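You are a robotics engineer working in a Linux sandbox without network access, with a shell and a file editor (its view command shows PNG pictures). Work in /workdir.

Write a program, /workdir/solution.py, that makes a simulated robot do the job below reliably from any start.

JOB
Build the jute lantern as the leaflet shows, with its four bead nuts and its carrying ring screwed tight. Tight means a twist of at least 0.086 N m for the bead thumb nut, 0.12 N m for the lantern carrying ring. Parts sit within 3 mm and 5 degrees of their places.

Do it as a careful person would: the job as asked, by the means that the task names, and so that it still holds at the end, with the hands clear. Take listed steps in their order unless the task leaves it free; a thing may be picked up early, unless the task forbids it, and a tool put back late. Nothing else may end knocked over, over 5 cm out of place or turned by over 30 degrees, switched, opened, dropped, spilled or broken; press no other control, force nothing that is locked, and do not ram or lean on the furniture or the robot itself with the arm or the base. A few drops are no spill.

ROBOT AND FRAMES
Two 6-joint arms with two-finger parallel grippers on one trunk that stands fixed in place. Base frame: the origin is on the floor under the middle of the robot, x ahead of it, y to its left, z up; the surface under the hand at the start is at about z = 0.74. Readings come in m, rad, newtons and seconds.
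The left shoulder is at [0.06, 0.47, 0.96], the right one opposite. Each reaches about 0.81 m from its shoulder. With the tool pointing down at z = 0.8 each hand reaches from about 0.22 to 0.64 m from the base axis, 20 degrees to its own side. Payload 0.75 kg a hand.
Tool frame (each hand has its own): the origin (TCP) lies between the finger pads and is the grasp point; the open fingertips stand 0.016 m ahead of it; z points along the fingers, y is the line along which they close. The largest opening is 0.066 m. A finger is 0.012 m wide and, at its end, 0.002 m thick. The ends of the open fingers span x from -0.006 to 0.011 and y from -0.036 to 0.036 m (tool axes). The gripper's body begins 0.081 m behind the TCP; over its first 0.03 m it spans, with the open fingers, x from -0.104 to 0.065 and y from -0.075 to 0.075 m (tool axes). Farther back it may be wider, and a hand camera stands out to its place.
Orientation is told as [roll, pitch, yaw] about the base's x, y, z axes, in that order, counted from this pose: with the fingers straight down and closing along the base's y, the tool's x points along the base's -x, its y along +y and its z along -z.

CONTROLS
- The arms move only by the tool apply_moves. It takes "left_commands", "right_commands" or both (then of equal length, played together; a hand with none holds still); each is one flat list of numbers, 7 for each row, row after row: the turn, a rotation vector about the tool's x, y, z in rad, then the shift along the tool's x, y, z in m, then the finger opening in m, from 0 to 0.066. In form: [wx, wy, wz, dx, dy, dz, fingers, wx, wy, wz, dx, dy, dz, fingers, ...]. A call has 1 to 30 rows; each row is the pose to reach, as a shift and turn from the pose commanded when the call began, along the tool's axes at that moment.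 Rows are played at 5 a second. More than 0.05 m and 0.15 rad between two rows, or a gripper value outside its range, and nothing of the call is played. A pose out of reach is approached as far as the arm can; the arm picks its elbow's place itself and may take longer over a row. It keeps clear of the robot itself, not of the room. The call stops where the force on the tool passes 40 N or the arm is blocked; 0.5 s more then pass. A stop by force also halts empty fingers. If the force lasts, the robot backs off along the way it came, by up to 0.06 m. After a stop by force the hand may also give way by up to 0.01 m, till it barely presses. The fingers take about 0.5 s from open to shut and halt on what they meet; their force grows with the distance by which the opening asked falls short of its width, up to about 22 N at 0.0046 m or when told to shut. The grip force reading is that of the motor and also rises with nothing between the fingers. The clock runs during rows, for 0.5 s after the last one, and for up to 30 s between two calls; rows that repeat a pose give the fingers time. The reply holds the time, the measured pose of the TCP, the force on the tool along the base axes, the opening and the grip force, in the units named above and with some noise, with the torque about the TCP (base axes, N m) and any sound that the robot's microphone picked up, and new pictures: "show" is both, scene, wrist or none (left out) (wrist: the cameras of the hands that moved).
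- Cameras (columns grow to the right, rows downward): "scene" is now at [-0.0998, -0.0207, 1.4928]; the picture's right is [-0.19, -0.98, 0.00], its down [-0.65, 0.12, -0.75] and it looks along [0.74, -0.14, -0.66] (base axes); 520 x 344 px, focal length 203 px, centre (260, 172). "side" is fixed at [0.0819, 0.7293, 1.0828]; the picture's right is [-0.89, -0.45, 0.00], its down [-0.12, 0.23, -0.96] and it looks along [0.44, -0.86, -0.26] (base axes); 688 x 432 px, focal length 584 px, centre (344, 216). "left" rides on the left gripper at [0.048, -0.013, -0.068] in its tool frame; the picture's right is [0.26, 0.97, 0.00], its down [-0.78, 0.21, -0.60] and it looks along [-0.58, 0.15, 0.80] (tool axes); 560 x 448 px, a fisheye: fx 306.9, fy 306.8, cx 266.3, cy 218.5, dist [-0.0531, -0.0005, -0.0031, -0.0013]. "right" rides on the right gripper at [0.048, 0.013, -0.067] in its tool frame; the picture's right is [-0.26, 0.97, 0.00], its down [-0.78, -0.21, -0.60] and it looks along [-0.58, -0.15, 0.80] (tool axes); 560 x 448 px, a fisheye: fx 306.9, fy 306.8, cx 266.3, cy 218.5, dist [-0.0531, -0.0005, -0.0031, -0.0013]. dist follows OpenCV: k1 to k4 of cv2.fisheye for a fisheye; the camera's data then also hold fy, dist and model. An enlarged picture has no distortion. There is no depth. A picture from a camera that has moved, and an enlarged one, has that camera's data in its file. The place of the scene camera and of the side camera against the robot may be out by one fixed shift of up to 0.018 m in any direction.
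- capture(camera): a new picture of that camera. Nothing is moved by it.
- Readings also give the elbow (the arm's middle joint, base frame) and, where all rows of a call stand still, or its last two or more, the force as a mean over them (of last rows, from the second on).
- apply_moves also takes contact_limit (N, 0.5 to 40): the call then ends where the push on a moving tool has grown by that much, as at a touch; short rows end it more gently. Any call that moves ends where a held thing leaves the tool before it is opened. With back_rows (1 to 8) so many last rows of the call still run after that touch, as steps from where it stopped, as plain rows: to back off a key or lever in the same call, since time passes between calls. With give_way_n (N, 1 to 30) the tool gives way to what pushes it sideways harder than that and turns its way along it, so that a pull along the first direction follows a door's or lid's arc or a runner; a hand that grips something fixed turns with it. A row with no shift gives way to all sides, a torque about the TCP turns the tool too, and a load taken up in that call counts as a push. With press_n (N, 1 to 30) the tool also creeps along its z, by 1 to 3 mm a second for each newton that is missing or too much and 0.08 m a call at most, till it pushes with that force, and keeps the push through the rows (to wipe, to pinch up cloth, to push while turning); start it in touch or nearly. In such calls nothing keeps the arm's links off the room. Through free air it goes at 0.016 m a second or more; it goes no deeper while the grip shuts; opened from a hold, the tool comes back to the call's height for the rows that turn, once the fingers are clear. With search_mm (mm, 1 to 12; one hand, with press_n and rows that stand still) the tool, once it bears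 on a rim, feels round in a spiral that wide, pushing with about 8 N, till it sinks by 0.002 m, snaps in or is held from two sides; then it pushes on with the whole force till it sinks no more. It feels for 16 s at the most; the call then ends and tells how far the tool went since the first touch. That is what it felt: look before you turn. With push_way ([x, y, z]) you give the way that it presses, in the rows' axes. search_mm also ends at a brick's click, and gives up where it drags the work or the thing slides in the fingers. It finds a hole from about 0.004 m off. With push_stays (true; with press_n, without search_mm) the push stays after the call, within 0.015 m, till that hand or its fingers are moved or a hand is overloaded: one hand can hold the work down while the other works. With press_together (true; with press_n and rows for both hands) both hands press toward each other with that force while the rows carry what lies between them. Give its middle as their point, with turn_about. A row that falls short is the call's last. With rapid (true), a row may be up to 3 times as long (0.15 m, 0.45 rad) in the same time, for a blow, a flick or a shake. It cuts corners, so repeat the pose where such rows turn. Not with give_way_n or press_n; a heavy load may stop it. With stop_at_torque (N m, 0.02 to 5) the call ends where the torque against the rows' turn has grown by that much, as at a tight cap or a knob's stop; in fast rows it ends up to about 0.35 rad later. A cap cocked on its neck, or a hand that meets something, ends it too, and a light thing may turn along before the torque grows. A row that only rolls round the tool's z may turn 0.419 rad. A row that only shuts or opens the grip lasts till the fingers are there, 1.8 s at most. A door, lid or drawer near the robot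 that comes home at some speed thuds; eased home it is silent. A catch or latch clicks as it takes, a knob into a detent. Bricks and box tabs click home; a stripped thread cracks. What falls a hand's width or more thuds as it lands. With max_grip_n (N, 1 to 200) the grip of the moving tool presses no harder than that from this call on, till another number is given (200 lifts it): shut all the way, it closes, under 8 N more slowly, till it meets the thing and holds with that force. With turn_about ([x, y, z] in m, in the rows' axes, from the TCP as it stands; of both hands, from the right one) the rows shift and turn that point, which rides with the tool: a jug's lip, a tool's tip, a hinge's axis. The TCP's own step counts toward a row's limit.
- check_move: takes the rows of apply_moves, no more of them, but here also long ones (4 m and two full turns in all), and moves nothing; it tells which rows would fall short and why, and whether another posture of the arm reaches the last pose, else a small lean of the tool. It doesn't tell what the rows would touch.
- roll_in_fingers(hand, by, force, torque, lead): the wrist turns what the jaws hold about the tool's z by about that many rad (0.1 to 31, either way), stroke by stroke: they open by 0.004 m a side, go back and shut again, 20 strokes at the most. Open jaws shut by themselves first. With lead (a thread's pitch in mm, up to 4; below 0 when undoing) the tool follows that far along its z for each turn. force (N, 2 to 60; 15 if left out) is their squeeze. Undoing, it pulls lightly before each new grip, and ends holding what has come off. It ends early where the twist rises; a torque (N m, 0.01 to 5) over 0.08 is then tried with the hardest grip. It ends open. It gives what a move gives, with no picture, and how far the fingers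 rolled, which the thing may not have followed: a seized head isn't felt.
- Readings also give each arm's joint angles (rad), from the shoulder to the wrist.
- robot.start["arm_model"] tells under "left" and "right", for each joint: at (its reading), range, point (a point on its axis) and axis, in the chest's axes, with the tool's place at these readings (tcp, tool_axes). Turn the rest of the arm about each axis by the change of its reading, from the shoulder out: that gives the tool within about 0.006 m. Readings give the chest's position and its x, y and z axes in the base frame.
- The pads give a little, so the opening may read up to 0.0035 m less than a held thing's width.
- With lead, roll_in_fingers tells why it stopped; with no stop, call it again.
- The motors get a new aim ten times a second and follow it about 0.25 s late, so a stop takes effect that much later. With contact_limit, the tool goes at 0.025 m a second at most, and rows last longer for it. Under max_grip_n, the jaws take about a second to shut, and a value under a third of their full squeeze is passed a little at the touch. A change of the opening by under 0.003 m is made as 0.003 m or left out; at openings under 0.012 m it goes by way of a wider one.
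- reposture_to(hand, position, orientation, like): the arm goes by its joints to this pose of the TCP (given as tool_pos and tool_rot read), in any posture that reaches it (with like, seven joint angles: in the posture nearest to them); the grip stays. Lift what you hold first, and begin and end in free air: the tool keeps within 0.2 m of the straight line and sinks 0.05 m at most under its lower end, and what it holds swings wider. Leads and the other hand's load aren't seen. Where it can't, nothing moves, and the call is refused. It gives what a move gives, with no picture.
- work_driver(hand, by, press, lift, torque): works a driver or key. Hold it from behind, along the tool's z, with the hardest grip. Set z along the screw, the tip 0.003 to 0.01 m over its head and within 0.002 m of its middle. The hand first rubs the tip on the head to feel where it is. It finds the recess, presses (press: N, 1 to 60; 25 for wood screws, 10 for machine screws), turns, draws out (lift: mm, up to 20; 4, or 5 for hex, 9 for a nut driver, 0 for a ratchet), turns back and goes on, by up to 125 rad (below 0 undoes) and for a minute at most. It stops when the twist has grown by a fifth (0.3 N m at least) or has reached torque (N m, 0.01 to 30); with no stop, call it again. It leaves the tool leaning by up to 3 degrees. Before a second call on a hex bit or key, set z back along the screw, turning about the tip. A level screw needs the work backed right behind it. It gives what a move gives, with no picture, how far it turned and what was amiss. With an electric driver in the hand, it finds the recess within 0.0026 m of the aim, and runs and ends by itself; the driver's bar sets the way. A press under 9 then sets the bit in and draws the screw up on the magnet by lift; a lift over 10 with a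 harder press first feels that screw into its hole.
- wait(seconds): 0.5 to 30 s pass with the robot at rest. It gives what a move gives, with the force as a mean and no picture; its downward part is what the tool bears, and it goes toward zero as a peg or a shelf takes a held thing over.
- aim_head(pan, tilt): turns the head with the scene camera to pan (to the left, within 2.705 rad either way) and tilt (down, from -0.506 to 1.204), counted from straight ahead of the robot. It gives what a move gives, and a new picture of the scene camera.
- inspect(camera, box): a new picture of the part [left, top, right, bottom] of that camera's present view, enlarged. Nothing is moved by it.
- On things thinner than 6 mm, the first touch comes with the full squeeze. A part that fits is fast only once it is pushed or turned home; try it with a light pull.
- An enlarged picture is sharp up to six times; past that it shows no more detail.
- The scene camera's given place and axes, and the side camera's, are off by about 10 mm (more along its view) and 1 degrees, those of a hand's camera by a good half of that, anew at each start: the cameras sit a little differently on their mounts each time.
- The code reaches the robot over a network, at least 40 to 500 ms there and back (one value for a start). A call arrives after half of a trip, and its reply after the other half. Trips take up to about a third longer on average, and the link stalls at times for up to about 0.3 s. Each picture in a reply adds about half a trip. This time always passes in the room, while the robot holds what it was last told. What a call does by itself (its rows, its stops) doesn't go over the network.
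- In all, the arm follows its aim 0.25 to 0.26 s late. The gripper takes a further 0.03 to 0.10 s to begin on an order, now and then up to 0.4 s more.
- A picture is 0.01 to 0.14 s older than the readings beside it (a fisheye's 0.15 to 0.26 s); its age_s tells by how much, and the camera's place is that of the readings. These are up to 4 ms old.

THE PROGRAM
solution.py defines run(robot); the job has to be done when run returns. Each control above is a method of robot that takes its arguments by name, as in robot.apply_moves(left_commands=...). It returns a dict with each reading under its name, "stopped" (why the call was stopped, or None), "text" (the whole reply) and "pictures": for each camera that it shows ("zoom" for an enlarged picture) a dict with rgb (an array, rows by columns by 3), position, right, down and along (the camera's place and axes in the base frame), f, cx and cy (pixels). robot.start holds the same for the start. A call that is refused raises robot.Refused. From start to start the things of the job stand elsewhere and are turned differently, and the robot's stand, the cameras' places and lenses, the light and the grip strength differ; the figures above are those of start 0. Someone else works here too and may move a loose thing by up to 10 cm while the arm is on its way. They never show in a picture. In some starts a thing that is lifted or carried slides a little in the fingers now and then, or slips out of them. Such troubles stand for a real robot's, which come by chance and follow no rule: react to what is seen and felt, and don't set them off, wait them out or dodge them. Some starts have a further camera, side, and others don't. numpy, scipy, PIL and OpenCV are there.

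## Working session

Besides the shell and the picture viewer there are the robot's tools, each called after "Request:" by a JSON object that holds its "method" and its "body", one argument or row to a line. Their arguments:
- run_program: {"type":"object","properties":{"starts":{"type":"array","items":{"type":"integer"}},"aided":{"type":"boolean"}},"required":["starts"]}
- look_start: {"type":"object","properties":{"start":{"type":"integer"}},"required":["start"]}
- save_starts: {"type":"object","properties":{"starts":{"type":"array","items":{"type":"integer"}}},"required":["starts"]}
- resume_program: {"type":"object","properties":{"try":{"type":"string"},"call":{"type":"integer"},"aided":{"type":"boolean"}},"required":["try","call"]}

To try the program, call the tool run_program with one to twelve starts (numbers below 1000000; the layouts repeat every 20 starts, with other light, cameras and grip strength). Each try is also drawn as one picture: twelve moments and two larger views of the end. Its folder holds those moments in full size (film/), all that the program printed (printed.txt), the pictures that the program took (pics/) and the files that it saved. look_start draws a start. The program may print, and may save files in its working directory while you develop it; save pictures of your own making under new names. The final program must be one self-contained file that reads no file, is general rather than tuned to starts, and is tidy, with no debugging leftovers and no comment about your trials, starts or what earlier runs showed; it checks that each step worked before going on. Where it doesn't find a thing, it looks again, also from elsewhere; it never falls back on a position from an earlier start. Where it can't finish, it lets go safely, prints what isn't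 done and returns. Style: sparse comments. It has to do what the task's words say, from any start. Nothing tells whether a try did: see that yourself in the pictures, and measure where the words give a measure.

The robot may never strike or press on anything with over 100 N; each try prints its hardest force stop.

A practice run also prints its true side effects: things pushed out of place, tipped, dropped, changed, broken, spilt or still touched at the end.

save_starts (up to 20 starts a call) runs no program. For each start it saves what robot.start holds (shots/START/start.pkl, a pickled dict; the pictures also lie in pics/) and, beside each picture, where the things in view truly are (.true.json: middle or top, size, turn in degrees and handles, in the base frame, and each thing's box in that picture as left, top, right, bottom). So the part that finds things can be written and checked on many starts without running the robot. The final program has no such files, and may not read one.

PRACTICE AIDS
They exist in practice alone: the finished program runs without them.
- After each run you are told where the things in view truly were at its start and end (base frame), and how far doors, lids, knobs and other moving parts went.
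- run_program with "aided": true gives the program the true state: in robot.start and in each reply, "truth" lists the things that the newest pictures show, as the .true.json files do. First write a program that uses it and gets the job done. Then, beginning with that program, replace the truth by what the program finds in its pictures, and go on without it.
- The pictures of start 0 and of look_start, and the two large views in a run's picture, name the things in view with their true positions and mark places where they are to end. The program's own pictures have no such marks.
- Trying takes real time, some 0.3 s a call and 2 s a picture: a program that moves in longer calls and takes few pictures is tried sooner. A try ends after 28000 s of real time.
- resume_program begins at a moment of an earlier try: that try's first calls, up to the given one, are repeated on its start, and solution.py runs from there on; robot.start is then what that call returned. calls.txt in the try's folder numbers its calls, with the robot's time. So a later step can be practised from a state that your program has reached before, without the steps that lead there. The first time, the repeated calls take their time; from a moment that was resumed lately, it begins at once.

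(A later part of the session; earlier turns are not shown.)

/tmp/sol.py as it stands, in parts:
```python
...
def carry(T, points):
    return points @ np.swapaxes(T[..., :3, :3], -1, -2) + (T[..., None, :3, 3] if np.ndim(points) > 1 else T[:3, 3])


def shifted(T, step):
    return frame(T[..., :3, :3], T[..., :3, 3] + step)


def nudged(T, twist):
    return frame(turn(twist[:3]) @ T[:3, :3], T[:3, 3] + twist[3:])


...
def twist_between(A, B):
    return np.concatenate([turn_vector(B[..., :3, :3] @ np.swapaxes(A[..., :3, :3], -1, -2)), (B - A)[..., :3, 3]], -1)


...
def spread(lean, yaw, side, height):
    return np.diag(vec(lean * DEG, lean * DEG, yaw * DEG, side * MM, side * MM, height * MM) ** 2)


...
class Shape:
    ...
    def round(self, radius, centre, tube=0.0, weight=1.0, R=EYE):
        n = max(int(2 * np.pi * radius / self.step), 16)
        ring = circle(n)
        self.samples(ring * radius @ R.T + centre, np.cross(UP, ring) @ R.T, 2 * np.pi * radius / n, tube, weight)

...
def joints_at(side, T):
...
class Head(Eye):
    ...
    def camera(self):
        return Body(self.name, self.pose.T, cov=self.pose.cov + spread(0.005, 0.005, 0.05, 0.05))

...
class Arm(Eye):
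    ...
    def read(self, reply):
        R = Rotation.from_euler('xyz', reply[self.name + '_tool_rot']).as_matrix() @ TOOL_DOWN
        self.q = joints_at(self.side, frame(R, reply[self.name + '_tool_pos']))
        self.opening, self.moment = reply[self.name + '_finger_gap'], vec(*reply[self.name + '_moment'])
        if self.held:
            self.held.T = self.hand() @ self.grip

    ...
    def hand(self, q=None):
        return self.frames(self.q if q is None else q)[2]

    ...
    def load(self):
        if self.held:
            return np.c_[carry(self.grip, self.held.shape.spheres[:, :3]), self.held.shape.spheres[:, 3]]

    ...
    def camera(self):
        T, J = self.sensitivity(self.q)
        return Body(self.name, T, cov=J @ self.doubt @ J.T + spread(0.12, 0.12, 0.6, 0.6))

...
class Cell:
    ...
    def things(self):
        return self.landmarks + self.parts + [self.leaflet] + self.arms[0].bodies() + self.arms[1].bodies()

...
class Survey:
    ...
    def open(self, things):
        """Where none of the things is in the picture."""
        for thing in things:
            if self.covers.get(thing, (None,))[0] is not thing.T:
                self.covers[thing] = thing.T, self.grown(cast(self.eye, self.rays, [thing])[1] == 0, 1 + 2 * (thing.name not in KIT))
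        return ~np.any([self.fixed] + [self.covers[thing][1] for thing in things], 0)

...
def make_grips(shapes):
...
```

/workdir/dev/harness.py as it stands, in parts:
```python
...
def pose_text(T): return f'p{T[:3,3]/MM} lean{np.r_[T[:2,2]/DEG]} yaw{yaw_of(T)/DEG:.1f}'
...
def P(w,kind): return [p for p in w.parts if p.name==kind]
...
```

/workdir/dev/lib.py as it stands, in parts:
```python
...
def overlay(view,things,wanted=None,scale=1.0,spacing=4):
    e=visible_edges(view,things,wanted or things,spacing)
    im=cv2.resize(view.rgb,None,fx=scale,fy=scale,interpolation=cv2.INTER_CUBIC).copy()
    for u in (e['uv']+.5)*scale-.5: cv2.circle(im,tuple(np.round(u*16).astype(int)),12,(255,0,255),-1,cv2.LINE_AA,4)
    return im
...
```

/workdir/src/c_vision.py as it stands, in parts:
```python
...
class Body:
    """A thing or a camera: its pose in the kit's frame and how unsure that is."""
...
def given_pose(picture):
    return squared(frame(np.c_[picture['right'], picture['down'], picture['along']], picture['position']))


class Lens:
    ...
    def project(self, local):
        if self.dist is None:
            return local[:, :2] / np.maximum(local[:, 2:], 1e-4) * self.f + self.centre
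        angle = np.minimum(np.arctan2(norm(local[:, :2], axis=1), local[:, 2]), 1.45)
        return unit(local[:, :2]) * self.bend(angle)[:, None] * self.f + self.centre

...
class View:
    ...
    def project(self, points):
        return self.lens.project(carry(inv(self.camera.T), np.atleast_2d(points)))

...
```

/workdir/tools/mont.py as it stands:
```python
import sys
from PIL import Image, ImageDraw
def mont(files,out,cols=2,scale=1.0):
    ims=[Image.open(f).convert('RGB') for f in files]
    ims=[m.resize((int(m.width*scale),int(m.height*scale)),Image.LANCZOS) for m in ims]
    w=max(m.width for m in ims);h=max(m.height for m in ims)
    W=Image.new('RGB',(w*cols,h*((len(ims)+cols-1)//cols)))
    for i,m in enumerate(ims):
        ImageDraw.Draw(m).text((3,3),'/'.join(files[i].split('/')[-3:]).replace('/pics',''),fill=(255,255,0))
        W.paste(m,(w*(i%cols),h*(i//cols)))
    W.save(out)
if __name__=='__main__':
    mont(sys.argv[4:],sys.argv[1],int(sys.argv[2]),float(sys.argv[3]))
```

View /workdir/runs/017_start64/looks/070.jpg

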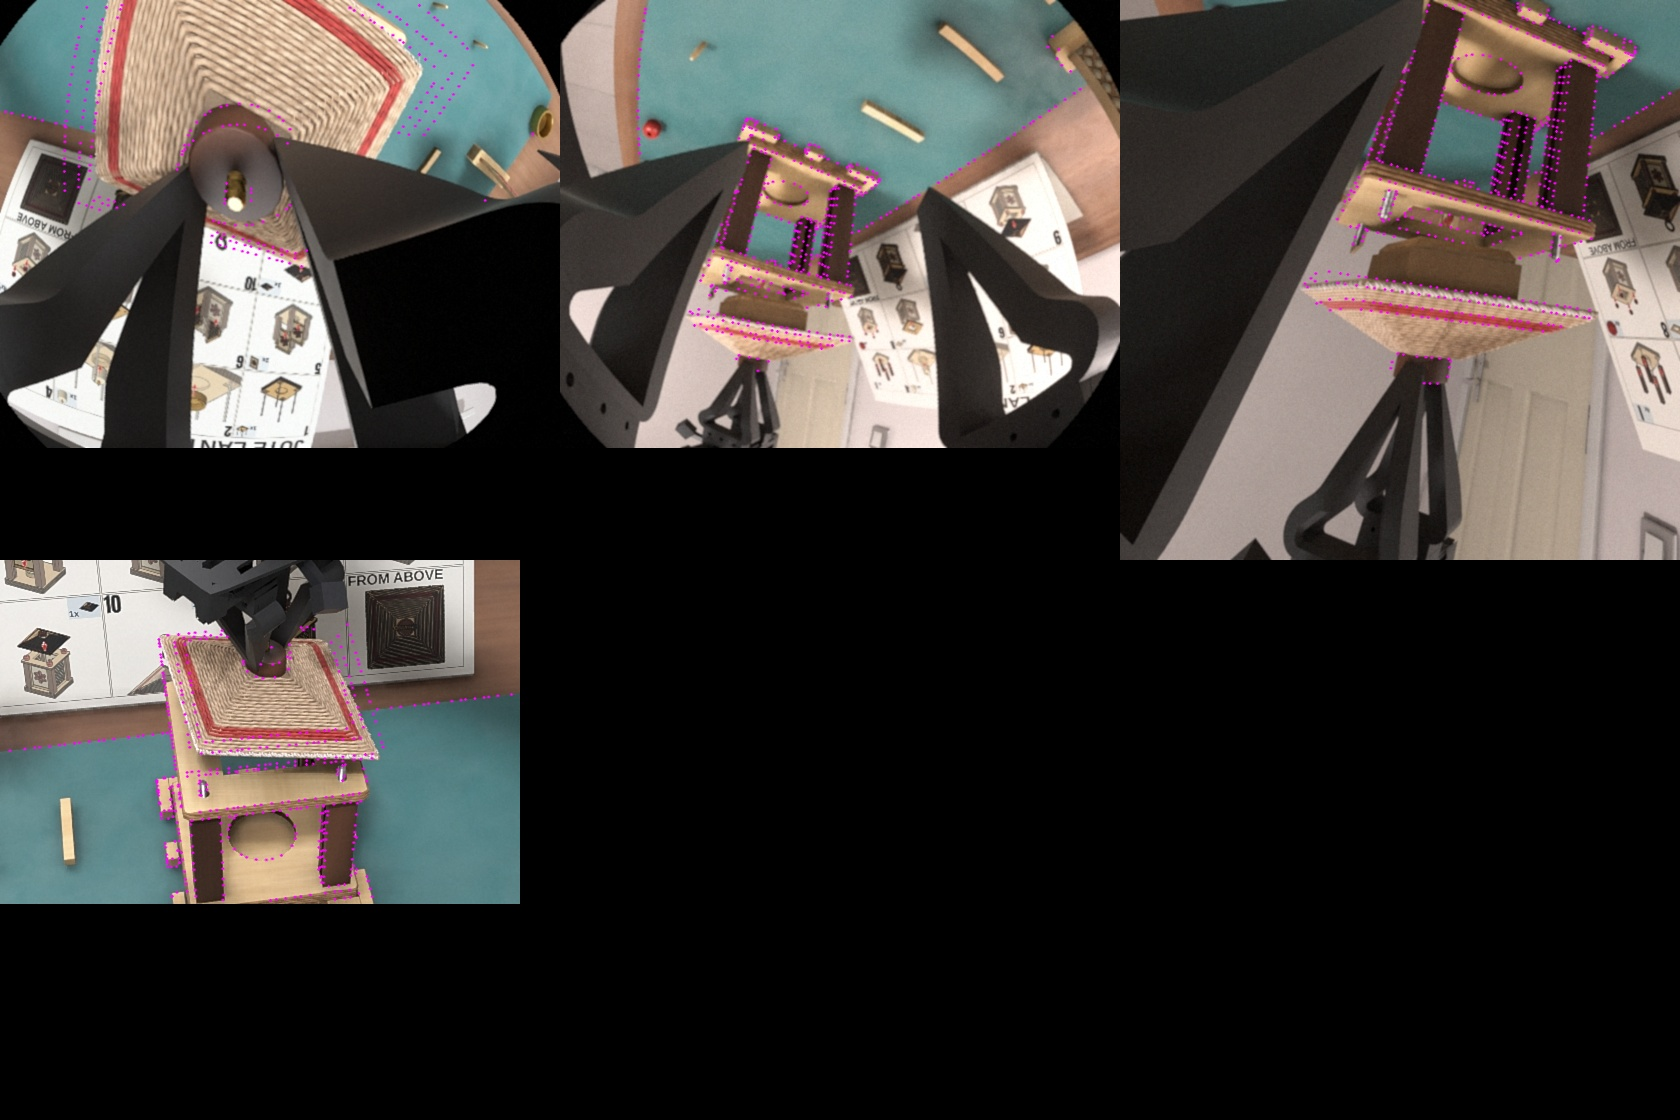

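View /workdir/runs/017_start64/looks/078.jpg

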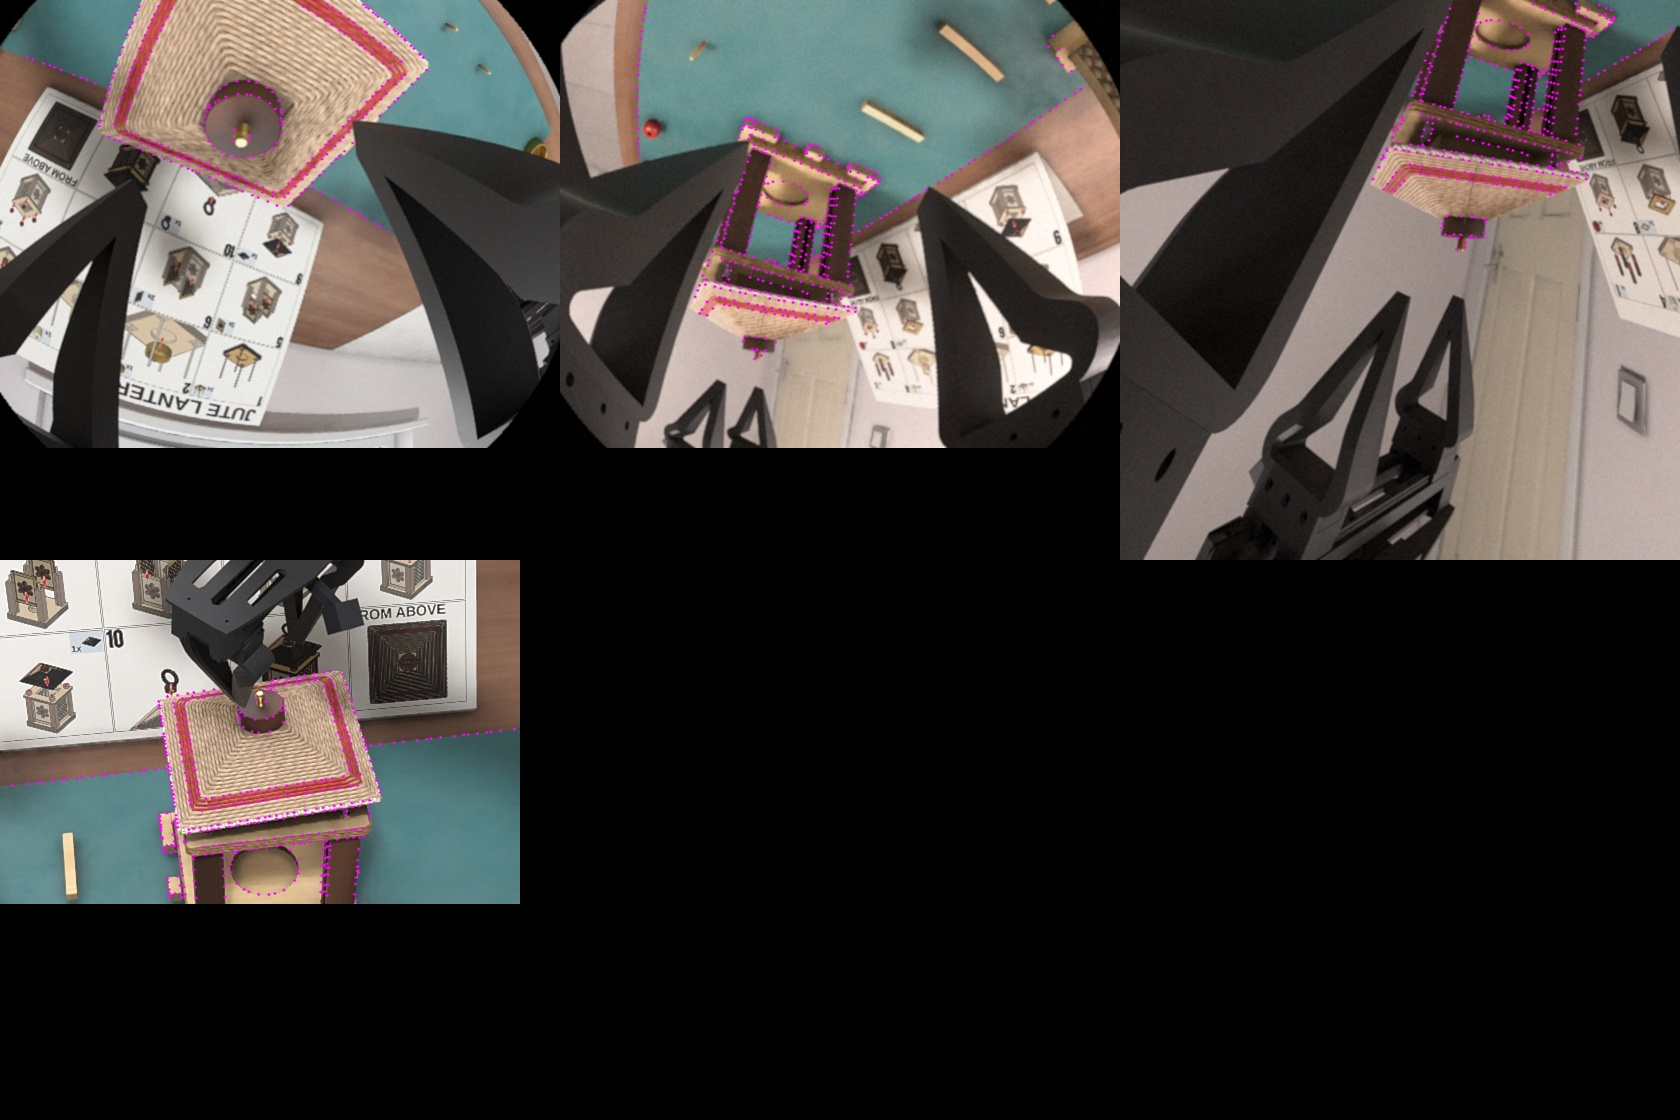

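```bash
cd /workdir && python3 tools/mont.py /tmp/m.png 1 1 runs/017_start64/looks/068.jpg runs/017_start64/looks/069.jpg; ls runs/017_start64/pics | sed -n '380,420p' | tr '\n' ' '; grep -n "" runs/017_start64/calls.txt | sed -n '392,404p' | cut -c1-200
```

```text
383_zoom.png 384_left.json 384_left.png 385_zoom.json 385_zoom.png 386_zoom.json 386_zoom.png 392_zoom.json 392_zoom.png 393_zoom.json 393_zoom.png 397_left.json 397_left.png 403_left.json 403_left.png 409_left.json 409_left.png 410_right.json 410_right.png 411_zoom.json 411_zoom.png 418_left.json 418_left.png 419_right.json 419_right.png 420_zoom.json 420_zoom.png 422_left.json 422_left.png 423_right.json 423_right.png 424_zoom.json 424_zoom.png 428_left.json 428_left.png 429_right.json 429_right.png 430_zoom.json 430_zoom.png 435_zoom.json 435_zoom.png 392:392 640.3 s apply_moves
393:393 640.6 s capture
394:394 641.1 s inspect
395:395 647.0 s apply_moves
396:396 647.3 s capture
397:397 649.2 s apply_moves
398:398 651.0 s apply_moves
399:399 652.6 s apply_moves
400:400 655.4 s apply_moves
401:401 655.7 s capture
402:402 663.7 s apply_moves
403:403 665.3 s apply_moves
404:404 671.8 s apply_moves
```

View /tmp/m.png

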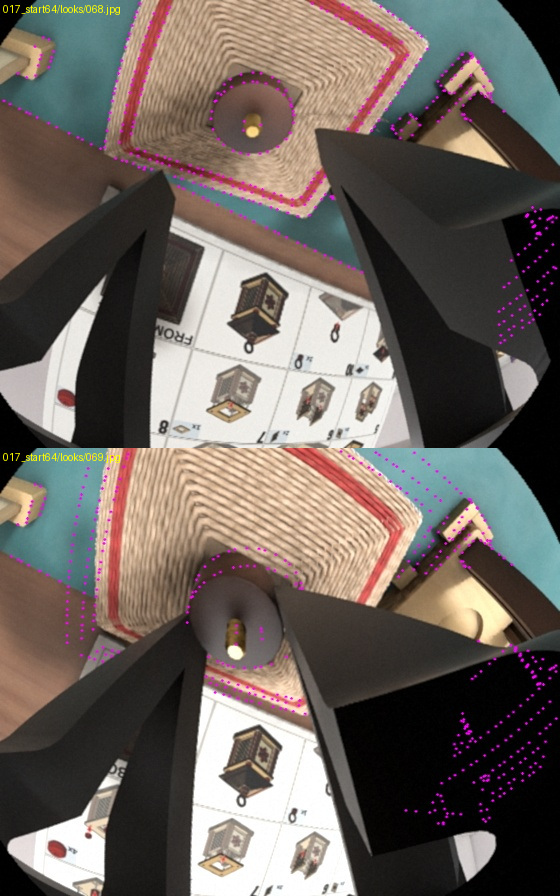

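```bash
cd /workdir && ls runs/017_start64/pics/*.png | xargs -n1 basename | sort -n | awk -F_ '$1>385 && $1<452' | tr '\n' ' '; cat runs/017_start64/pics/403_left.json; echo; sed -n '386,450p' runs/017_start64/calls.txt | tr '\n' ';'; cat dev/plan1.py | head -40
```

```text
386_zoom.png 392_zoom.png 393_zoom.png 397_left.png 403_left.png 409_left.png 410_right.png 411_zoom.png 418_left.png 419_right.png 420_zoom.png 422_left.png 423_right.png 424_zoom.png 428_left.png 429_right.png 430_zoom.png 435_zoom.png 436_zoom.png 438_right.png 439_zoom.png 441_right.png 446_right.png 451_right.png {"position": [0.4945, 0.0645, 0.8902], "right": [0.2275, -0.9671, 0.1143], "down": [-0.9618, -0.2048, 0.1817], "along": [-0.1523, -0.1513, -0.9767], "f": 306.9, "cx": 266.3, "cy": 218.5, "fy": 306.8, "dist": [-0.0531, -0.0005, -0.0031, -0.0013], "model": "fisheye", "age_s": 0.187}
386 615.8 s inspect;387 622.4 s apply_moves;388 629.2 s apply_moves;389 632.5 s apply_moves;390 632.8 s inspect;391 633.2 s inspect;392 640.3 s apply_moves;393 640.6 s capture;394 641.1 s inspect;395 647.0 s apply_moves;396 647.3 s capture;397 649.2 s apply_moves;398 651.0 s apply_moves;399 652.6 s apply_moves;400 655.4 s apply_moves;401 655.7 s capture;402 663.7 s apply_moves;403 665.3 s apply_moves;404 671.8 s apply_moves;405 672.1 s capture;406 672.5 s capture;407 672.9 s inspect;408 673.4 s inspect;409 674.5 s capture;410 674.9 s capture;411 675.4 s inspect;412 675.8 s inspect;413 678.0 s apply_moves;414 680.2 s apply_moves;415 680.6 s capture;416 681.0 s capture;417 681.5 s inspect;418 681.9 s inspect;419 683.0 s capture;420 683.4 s capture;421 683.8 s inspect;422 684.2 s inspect;423 687.0 s apply_moves;424 687.4 s capture;425 687.8 s capture;426 688.2 s inspect;427 688.7 s inspect;428 689.7 s capture;429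 690.1 s capture;430 690.6 s inspect;431 691.0 s inspect;432 694.1 s apply_moves;433 696.3 s apply_moves;434 696.6 s capture;435 697.0 s capture;436 697.4 s inspect;437 697.8 s inspect;438 699.2 s capture;439 699.6 s capture;440 700.1 s inspect;441 700.6 s inspect;442 703.2 s apply_moves;443 704.4 s apply_moves;444 707.1 s apply_moves;445 707.4 s capture;446 707.9 s capture;447 708.3 s inspect;448 708.7 s inspect;449 716.3 s apply_moves;450 717.5 s apply_moves;exec(open('/workdir/dev/lib.py').read())
def true_parts(cell,n):
    B=trueB(n); P=[]
    for t in truth(n):
        c=np.array(t['centre'])-B; y=t['yaw']*DEG; nm=t['name']; R=rot_z(y)@rot_y(t['tilt']*DEG)
        kind=[k for k in('post','panel','plate','roof','socket','candle','nut') if k in nm][0]
        h=dict(post=53,panel=49,plate=4,roof=38.5,socket=9,candle=28.5,nut=0)[kind]*MM
        if kind=='panel': R=EYE
        b=Body(kind,frame(R,c-R[:,2]*h),cell.shapes[kind],spread(.5,2,1.5,1)); b.label=nm.split()[0]; P.append(b)
    return P
def mock(n):
    class R: start=pickle.load(open(f'/workdir/shots/{n}/start.pkl','rb'))
    c=Cell(R); c.stand_at(at(*-trueB(n))); c.parts=true_parts(c,n)
    for a in c.arms: a.q=HOME
    return c
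if __name__=='__main__':
  G=make_grips()
  for n in map(int,sys.argv[1:]):
    c=mock(n); P=lambda k:[p for p in c.parts if p.name==k]; print('layout',n,trueB(n)[:2])
    steps=[(P('socket')[0],at(0,0,.013),TURNS['socket'],.02),(P('candle')[0],at(0,0,.016),TURNS['candle'],.025)]
    po=P('post')
    for k,p in ((0,po[2]),(3,po[0]),(1,po[3]),(2,po[1])): steps.append((p,at(CORNERS[k][0]*.046,CORNERS[k][1]*.046,.013,np.pi+k*np.pi/2),spins(1),.135))
    pa=P('panel'); f=lambda l,s:[p for p in pa if p.label==l and p.p[1]*s>0][0]
    for p,T in ((f('rosette',-1),at(.046,0,.018)),(f('rosette',1),at(-.046,0,.018)),(f('lattice',1),at(0,.046,.018,np.pi/2)),(f('lattice',-1),at(0,-.046,.018,np.pi/2))): steps.append((p,T,spins(2),.105))
    steps.append((P('plate')[0],at(0,0,.119),spins(4),.026))
    for (i,j),p in zip(CORNERS,P('nut')): steps.append((p,at(i*.046,j*.046,.1345),TURNS['nut'],.02))
    steps.append((P('roof')[0],at(0,0,.119),TURNS['roof'],.04))
    for p,Y,S,rise in steps:
        t=time.time(); g=G[p.name]; out=[]
        def d(s,j,k):
            T=s.poses[k]@g.T[j]; z=T[:3,2]; return f'[h{np.arctan2(T[0,1]*-1,T[1,1])/DEG:.0f} t{np.arccos(-z[2])/DEG:.0f} r{s.room[k,j]/MM:.1f}]'
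        for a in c.arms:
            W=c.obstacles(a,[p],False)
            s1=Stage(a,g,p.T@TURNS[p.name],.03,W); s2=Stage(a,g,Y@S,rise,W,.5)
            cost,j,k=cheapest(s1,s2)
            if j is not None: out.append(f'{a.name[0].upper()} {cost:.1f} w{g.width[j]/MM:.0f} {d(s1,j,k[0])}{d(s2,j,k[1])}')
            else:
                r=[cheapest(s) for s in(s1,s2)]
                out.append(a.name[0]+' '+' '.join('-' if j is None else f'({cost:.1f} w{g.width[j]/MM:.0f}{d(s,j,k[0])})' for s,(cost,j,k) in zip((s1,s2),r)))
        print(f'{p.name:7}',(p.p[:2]/MM).round(),(Y[:2,3]/MM).round(),' | '.join(out),f'{time.time()-t:.1f}s')
```

```bash
cd /workdir && ls runs/017_start64/pics/*.png | xargs -n1 basename | sort -n | awk -F_ '{printf "%s ", $0} NR>40{exit}'; echo; head -50 runs/017_start64/calls.txt | tr '\n' ';'; echo; ls runs/017_start64/pics/*.png | wc -l; grep -c "capture\|inspect\|aim_head" runs/017_start64/calls.txt;  ls runs/017_start64/pics/*.png | xargs -n1 basename | sort -n | tail -1; tail -1 runs/017_start64/calls.txt; df -h /workdir | tail -1
```

```text
000_left.png 000_right.png 000_scene.png 000_side.png 003_scene.png 004_scene.png 005_zoom.png 006_zoom.png 007_zoom.png 008_zoom.png 009_zoom.png 010_zoom.png 011_zoom.png 012_zoom.png 013_zoom.png 015_zoom.png 016_zoom.png 017_zoom.png 018_zoom.png 019_zoom.png 020_zoom.png 021_zoom.png 022_zoom.png 024_zoom.png 025_zoom.png 026_zoom.png 027_zoom.png 028_zoom.png 029_zoom.png 033_right.png 034_zoom.png 035_right.png 038_right.png 039_zoom.png 040_right.png 043_right.png 044_zoom.png 045_right.png 048_right.png 049_zoom.png 050_right.png 
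1 2.2 s reposture_to;2 4.1 s reposture_to;3 5.4 s aim_head;4 7.0 s aim_head;5 8.0 s inspect;6 8.5 s inspect;7 8.9 s inspect;8 9.5 s inspect;9 9.9 s inspect;10 10.6 s inspect;11 11.0 s inspect;12 11.7 s inspect;13 12.2 s inspect;14 12.7 s inspect;15 13.1 s inspect;16 13.6 s inspect;17 14.5 s inspect;18 15.0 s inspect;19 15.8 s inspect;20 16.7 s inspect;21 17.5 s inspect;22 18.4 s inspect;23 19.3 s inspect;24 19.8 s inspect;25 20.7 s inspect;26 21.9 s inspect;27 24.2 s inspect;28 30.5 s apply_moves;29 30.8 s capture;30 31.4 s inspect;31 31.9 s capture;32 35.9 s apply_moves;33 36.2 s capture;34 36.7 s inspect;35 37.2 s capture;36 44.1 s apply_moves;37 44.4 s capture;38 44.8 s inspect;39 45.3 s capture;40 49.9 s apply_moves;41 50.2 s capture;42 50.6 s inspect;43 51.2 s capture;44 56.2 s apply_moves;45 56.5 s capture;46 57.0 s inspect;47 57.6 s capture;48 63.0 s apply_moves;49 69.8 s apply_moves;50 71.8 s apply_moves;
422
418
813_zoom.png
753 1453.6 s inspect
/dev/vda        252G  6.7G   75G   9% /
```

```bash
cd /workdir && cat > dev/replay.py <<'EOF'
import os,sys
os.chdir('/workdir')
exec(open('/workdir/dev/harness.py').read())
import json
from PIL import Image
def pics_of(run):
    calls=[l.split() for l in open(f'runs/{run}/calls.txt') if l[0].isdigit()]
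    ns=[int(c[0]) for c in calls if c[-1] in('capture','inspect','aim_head')]
    fs=sorted([f for f in glob.glob(f'runs/{run}/pics/*.png') if not os.path.basename(f).startswith('000')],key=lambda f:int(os.path.basename(f).split('_')[0]))
    ns=ns[len(ns)-len(fs):] if len(fs)<len(ns) else ns
    return dict(zip(ns,fs))
def load_pic(f):
    d=json.load(open(f[:-4]+'.json')); d['rgb']=np.array(Image.open(f).convert('RGB')); return d
def load_ck(run,name):
    f=sorted(glob.glob(f'runs/{run}/ck_{name}_*.pkl'))[-1]
    S={k:m(DIM) for k,m in MAKERS.items()}
    class Un(pickle.Unpickler):
        def persistent_load(self,p): return S[p[1]] if p[0]=='shape' else globals()[p[1]]
    w,st=Un(open(f,'rb')).load(); w.grips=make_grips(w.shapes); return w
def set_arm(arm,pic):
    arm.q=joints_at(arm.side,given_pose(pic)@inv(arm.given_mount))
EOF
cat > /tmp/r1.py <<'EOF'
exec(open('/workdir/dev/replay.py').read())
run='017_start64'; F=pics_of(run); w=load_ck(run,'11'); a=w.arms[0]
roof=P(w,'roof')[0]
print({k:os.path.basename(F[k]) for k in F if 390<k<412})
for call,gap in((396,.042),(401,.0212),(405,.0212)):
    pic=load_pic(F[call]); set_arm(a,pic); a.opening=gap
    cam=a.camera(); v=View(pic,cam)
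    if call==396:
        roof.T=at(.03116,-.16419,.0004,10.3*DEG); roof.cov=spread(1,1,1,1)
        r=fit([v],w.things(),[cam,roof],w.landmarks+[roof]); print(r[roof],pose_text(roof.T)); T0=roof.T
        continue
    best=[]
    g=w.grips['roof']
    for s in range(30):
        rnd=np.random.default_rng(s)
        c=Body('c',cam.T,cov=spread(.05,.05,.2,.2)); v=View(pic,c)
        T=shifted(T0,UP*.036) if call==401 else a.hand()@G
        roof.cov=spread(6,3,8,8); roof.T=nudged(T,rnd.multivariate_normal(np.zeros(6),roof.cov))
        r=fit([v],w.things(),[c,roof],[roof],starts=48,rounds=6); best.append((r[roof][0],roof.T))
    best.sort(key=lambda b:-b[0])
    for sh,T in best[:4]: print(call,round(sh,2),pose_text(T),'knob in hand',carry(inv(a.hand())@T,vec(0,0,.062))/MM)
    roof.T=best[0][1]; G=inv(a.hand())@roof.T
    print('hand',pose_text(a.hand()))
    cv2.imwrite(f'/tmp/o{call}.png',overlay(v,w.things(),[roof],spacing=9)[...,::-1])
EOF
python3 /tmp/r1.py && python3 tools/mont.py /tmp/m.png 2 1.4 /tmp/o401.png /tmp/o405.png
```

```text
{391: '436_zoom.png', 393: '438_right.png', 394: '439_zoom.png', 396: '441_right.png', 401: '446_right.png', 405: '451_right.png', 406: '452_left.png', 407: '453_zoom.png', 408: '454_zoom.png', 409: '455_right.png', 410: '456_left.png', 411: '457_zoom.png'}
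(0.8444725871086121, 304) p[  31.09 -164.32    0.07] lean[ 0.19 -0.16] yaw10.5
401 0.5 p[  28.22 -156.66   32.25] lean[ 4.68 -4.69] yaw17.5 knob in hand [ 1.25 -0.68 18.68]
401 0.5 p[  21.84 -155.92   39.33] lean[ 8.95 -9.43] yaw14.0 knob in hand [ 5.05 -2.07 12.31]
401 0.5 p[  28.39 -156.66   32.1 ] lean[ 4.65 -4.66] yaw17.4 knob in hand [ 1.16 -0.76 18.83]
401 0.5 p[  28.15 -156.64   32.35] lean[ 4.64 -4.73] yaw17.5 knob in hand [ 1.32 -0.6  18.57]
hand p[  32.23 -162.07  112.53] lean[4.04 5.29] yaw54.4
405 0.55 p[ -8.69   6.3  136.35] lean[ 9.68 -8.25] yaw3.2 knob in hand [ 3.22 -0.53 16.07]
405 0.52 p[  7.83   2.3  121.72] lean[-3.28 -4.39] yaw9.4 knob in hand [ 2.58 -2.42 29.52]
405 0.52 p[  7.85   2.34 121.78] lean[-3.3  -4.43] yaw9.4 knob in hand [ 2.57 -2.42 29.47]
405 0.52 p[  7.81   2.33 121.76] lean[-3.26 -4.43] yaw9.4 knob in hand [ 2.59 -2.43 29.48]
hand p[  2.98  -1.7  213.13] lean[3.47 5.3 ] yaw74.8
```

View /tmp/m.png

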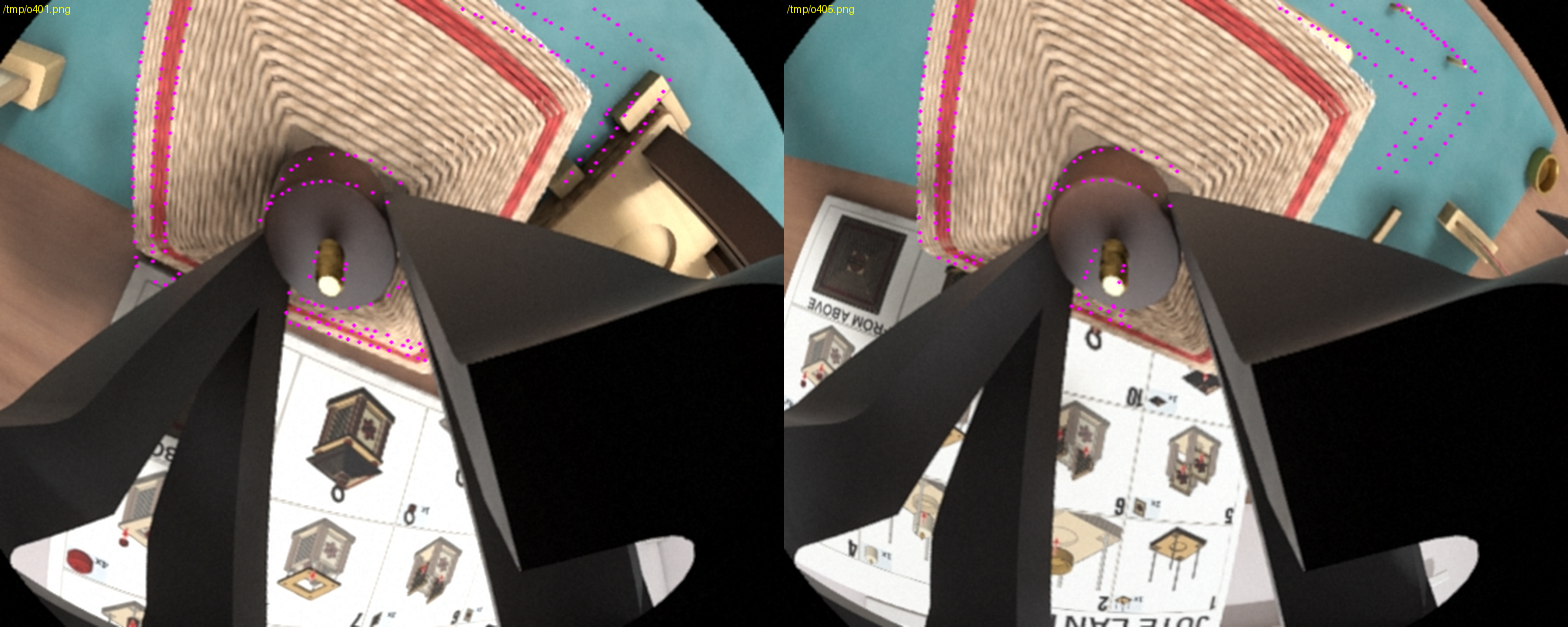

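```bash
cd /workdir && cat > /tmp/r2.py <<'EOF'
exec(open('/workdir/dev/replay.py').read())
from scipy.optimize import least_squares
run='017_start64'; F=pics_of(run); w=load_ck(run,'11'); a=w.arms[0]
roof=P(w,'roof')[0]
pic=load_pic(F[401]); set_arm(a,pic); a.opening=.0212
cam=a.camera(); v=View(pic,cam)
T0=at(.03116,-.16419,.0364,10.3*DEG)
C=np.array([(i*65.6,j*65.6,30) for i,j in CORNERS]+[(0,0,77),(0,0,67)])*MM
print(v.project(carry(T0,C))*1.4)
obs=np.array([(137,255),(592,97),(432,374),(329,284),(330,243)])/1.4
pr=v.project(carry(T0,C)); idx=[np.argmin(norm(pr[:4]-o,axis=1)) for o in obs[:3]]+[4,5]; print(idx)
r=least_squares(lambda x:(v.project(carry(nudged(T0,x),C[idx]))-obs).ravel(),np.zeros(6))
roof.T=nudged(T0,r.x); print(r.x/U,r.fun.round(1))
roof.cov=spread(2,2,2,2); c=Body('c',cam.T,cov=spread(.05,.05,.2,.2)); v=View(pic,c)
print(fit([v],w.things(),[c,roof],[roof],starts=48,rounds=6)[roof],pose_text(roof.T),'knob in hand',carry(inv(a.hand())@roof.T,vec(0,0,.062))/MM)
print('rot in hand axes',a.hand()[:3,:3].T@twist_between(T0,roof.T)[:3]/DEG)
cv2.imwrite(f'/tmp/o401.png',overlay(v,w.things(),[roof],spacing=9)[...,::-1])
EOF
python3 /tmp/r2.py && python3 tools/mont.py /tmp/m.png 1 1.6 /tmp/o401.png
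```

```text
[[ 429.12  377.85]
 [ 659.31   88.51]
 [ 195.44 -130.04]
 [  89.23  274.99]
 [ 326.68  289.26]
 [ 329.23  251.54]]
[np.int64(3), np.int64(1), np.int64(0), 4, 5]
[  2.95  -0.34   2.61  16.27  12.11 -26.66] [ 1.5 13.   8.2  6.  -4.6 -9.  -2.8 -9.7 -0.9  2.5]
(0.32106369733810425, 308) p[  46.41 -155.39   11.72] lean[-1.86 -3.11] yaw12.9 knob in hand [-5.67 -7.49 39.84]
rot in hand axes [-0.75 -3.59 -2.57]
```

View /tmp/m.png

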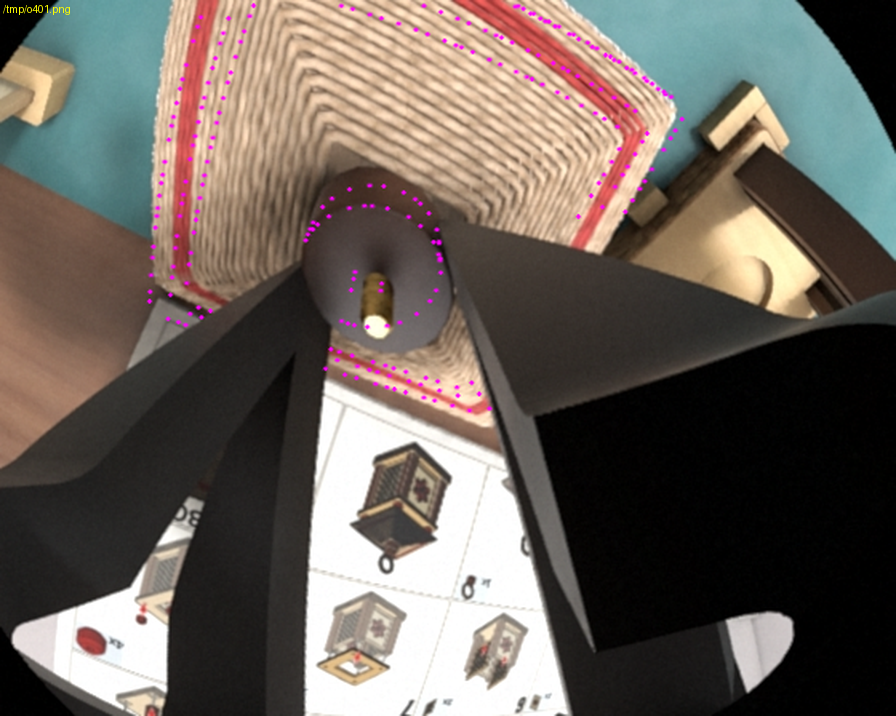

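```bash
cd /workdir && python3 tools/mont.py /tmp/m.png 2 1.6 runs/017_start64/pics/453_zoom.png runs/017_start64/pics/454_zoom.png runs/017_start64/pics/441_right.png runs/017_start64/pics/446_right.png
```

```text
(no output)
```

View /tmp/m.png

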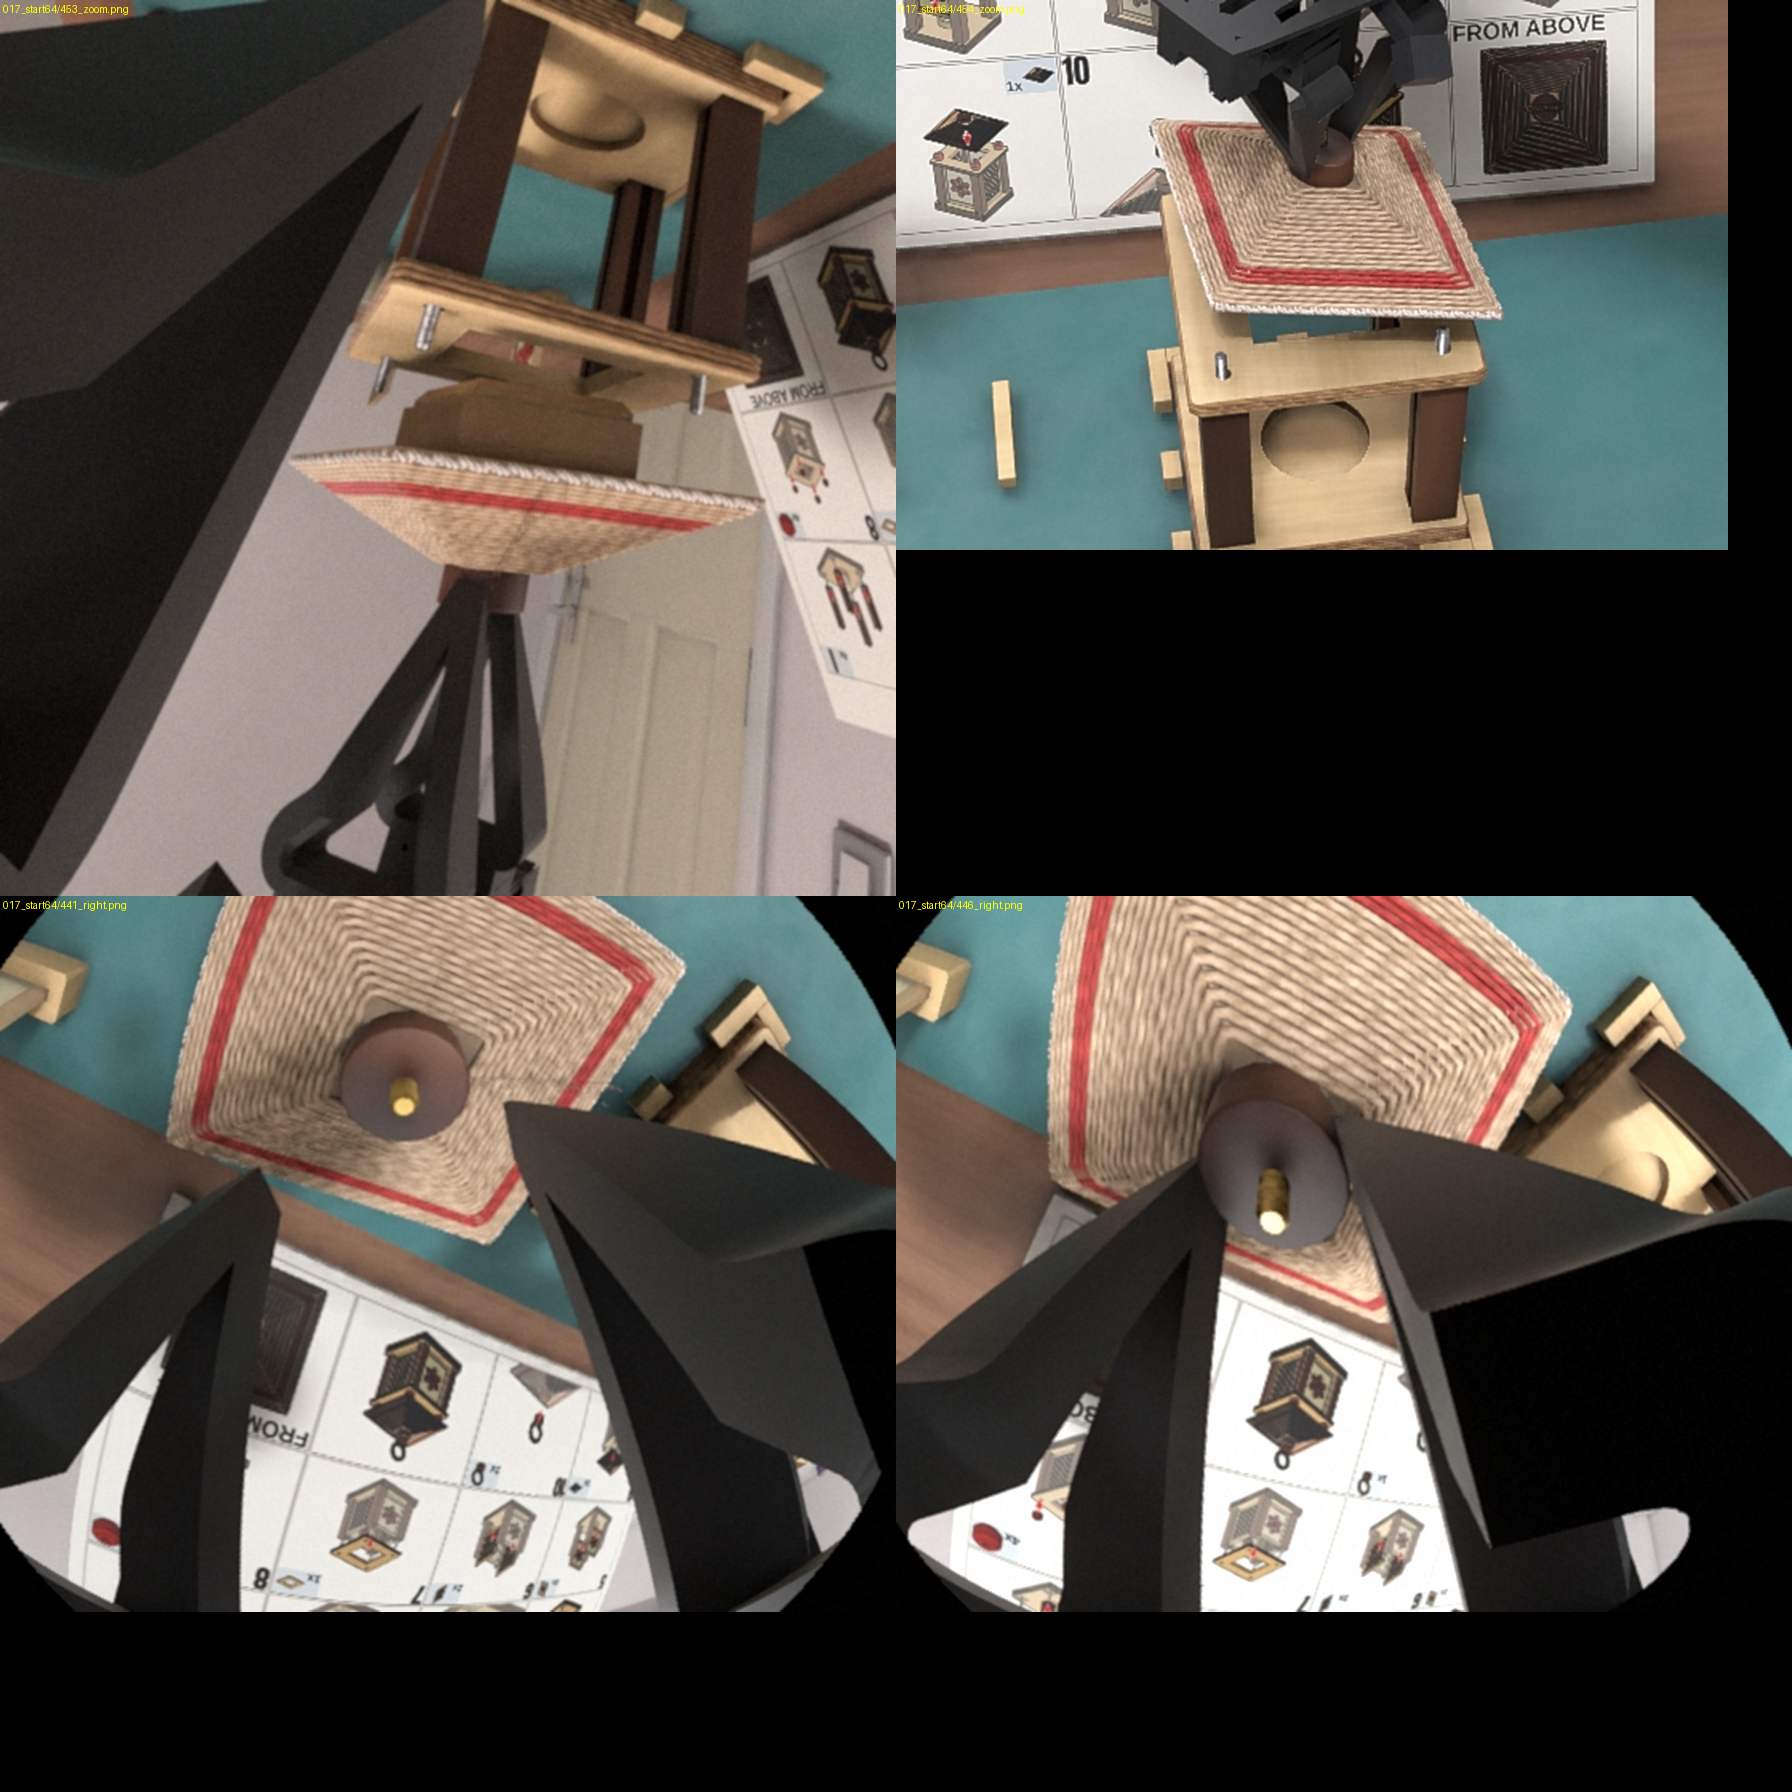

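```bash
cd /workdir && ls; ls /tmp/*.png | head -50; ls dev tools; sed -n 1,40p dev/lib.py
```

```text
dev
pics
runs
shots
solution.py
src
start0
tools
/tmp/a.png
/tmp/b.png
/tmp/g17.png
/tmp/g4.png
/tmp/m.png
/tmp/o401.png
/tmp/o405.png
/tmp/scenes.png
dev:
__pycache__
bundle.py
data.py
ed.py
err1.py
err2.py
err3.py
exp_screw.py
fing.py
fr.py
fr2.py
fr3.py
geo1.py
geo2.pkl
geo2.py
geo3.pkl
geo3.py
geo4.pkl
geo4.py
harness.py
k0.py
leaf.py
lib.py
mock.py
plan1.py
plan2.py
replay.py
t_find.py
t_kit.py
t_ring.py
t_show.py
t_sv.py
t_tone.py
x1.py
x2.py
x3.py

tools:
build.py
ck
ev
lg
mont.py
import glob,os,pickle,sys,time,json
os.environ['OPENBLAS_NUM_THREADS']='1'
for _f in sorted(glob.glob('/workdir/src/*.py')): exec(compile(open(_f).read(),_f,'exec'))
np.set_printoptions(precision=2,suppress=True,linewidth=200)
def overlay(view,things,wanted=None,scale=1.0,spacing=4):
    e=visible_edges(view,things,wanted or things,spacing)
    im=cv2.resize(view.rgb,None,fx=scale,fy=scale,interpolation=cv2.INTER_CUBIC).copy()
    for u in (e['uv']+.5)*scale-.5: cv2.circle(im,tuple(np.round(u*16).astype(int)),12,(255,0,255),-1,cv2.LINE_AA,4)
    return im
def sheet(ims,out,cols=3,labels=None):
    h=max(m.shape[0] for m in ims);w=max(m.shape[1] for m in ims)
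    W=np.zeros((h*((len(ims)+cols-1)//cols),w*cols,3),np.uint8)
    for i,m in enumerate(ims):
        m=np.ascontiguousarray(m).copy()
        if labels: cv2.putText(m,str(labels[i]),(4,16),0,.55,(255,255,0),1,cv2.LINE_AA)
        W[h*(i//cols):h*(i//cols)+m.shape[0],w*(i%cols):w*(i%cols)+m.shape[1]]=m
    cv2.imwrite(out,W[...,::-1])
PL=[(0.54,0.145),(0.59,0.145),(0.59,0.145),(0.54,-0.005),(0.49,0.095),(0.54,0.045),(0.54,0.095),(0.54,-0.005),(0.59,0.095),(0.54,0.045),(0.49,-0.005),(0.49,-0.005),(0.54,0.145),(0.54,0.045),(0.54,0.095),(0.54,0.145),(0.59,0.045),(0.49,0.195),(0.49,0.045),(0.54,0.045)]
def trueB(n): return np.array([PL[n%20][0]-.035,PL[n%20][1]-.19,.749])
def truth(n):
    seen={}
    for f in glob.glob(f'/workdir/shots/{n%20}/pics/*.true.json'):
        for t in json.load(open(f))['things']: seen[(t['name'],tuple(t['centre']))]=t
    return [seen[k] for k in sorted(seen)]
```

```bash
cd /workdir && cat dev/leaf.py; ls pics | head -30; python3 tools/mont.py /tmp/m.png 1 2.5 runs/017_start64/pics/454_zoom.png
```

```text
exec(open('/workdir/dev/lib.py').read())
ims=[]
for n in range(20):
    st=pickle.load(open(f'shots/{n}/start.pkl','rb')); p=st['pictures']['scene']; v=View(p,Body('s',shifted(given_pose(p),-trueB(n))))
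    X,Y=np.meshgrid(np.arange(.6,-.42,-.004),np.arange(.75,-.75,-.004),indexing='ij'); uv=v.project(np.c_[X.ravel(),Y.ravel(),np.full(X.size,-.009)]).reshape(*X.shape,2).astype(np.float32)
    im=cv2.remap(p['rgb'],uv,None,cv2.INTER_LINEAR); cv2.rectangle(im,(int((.75-.39)/.004),int(.47/.004)),(int(1.14/.004),int(.79/.004)),(255,0,255)); ims.append(im)
sheet(ims,'/tmp/a.png',5,list(range(20)))
```

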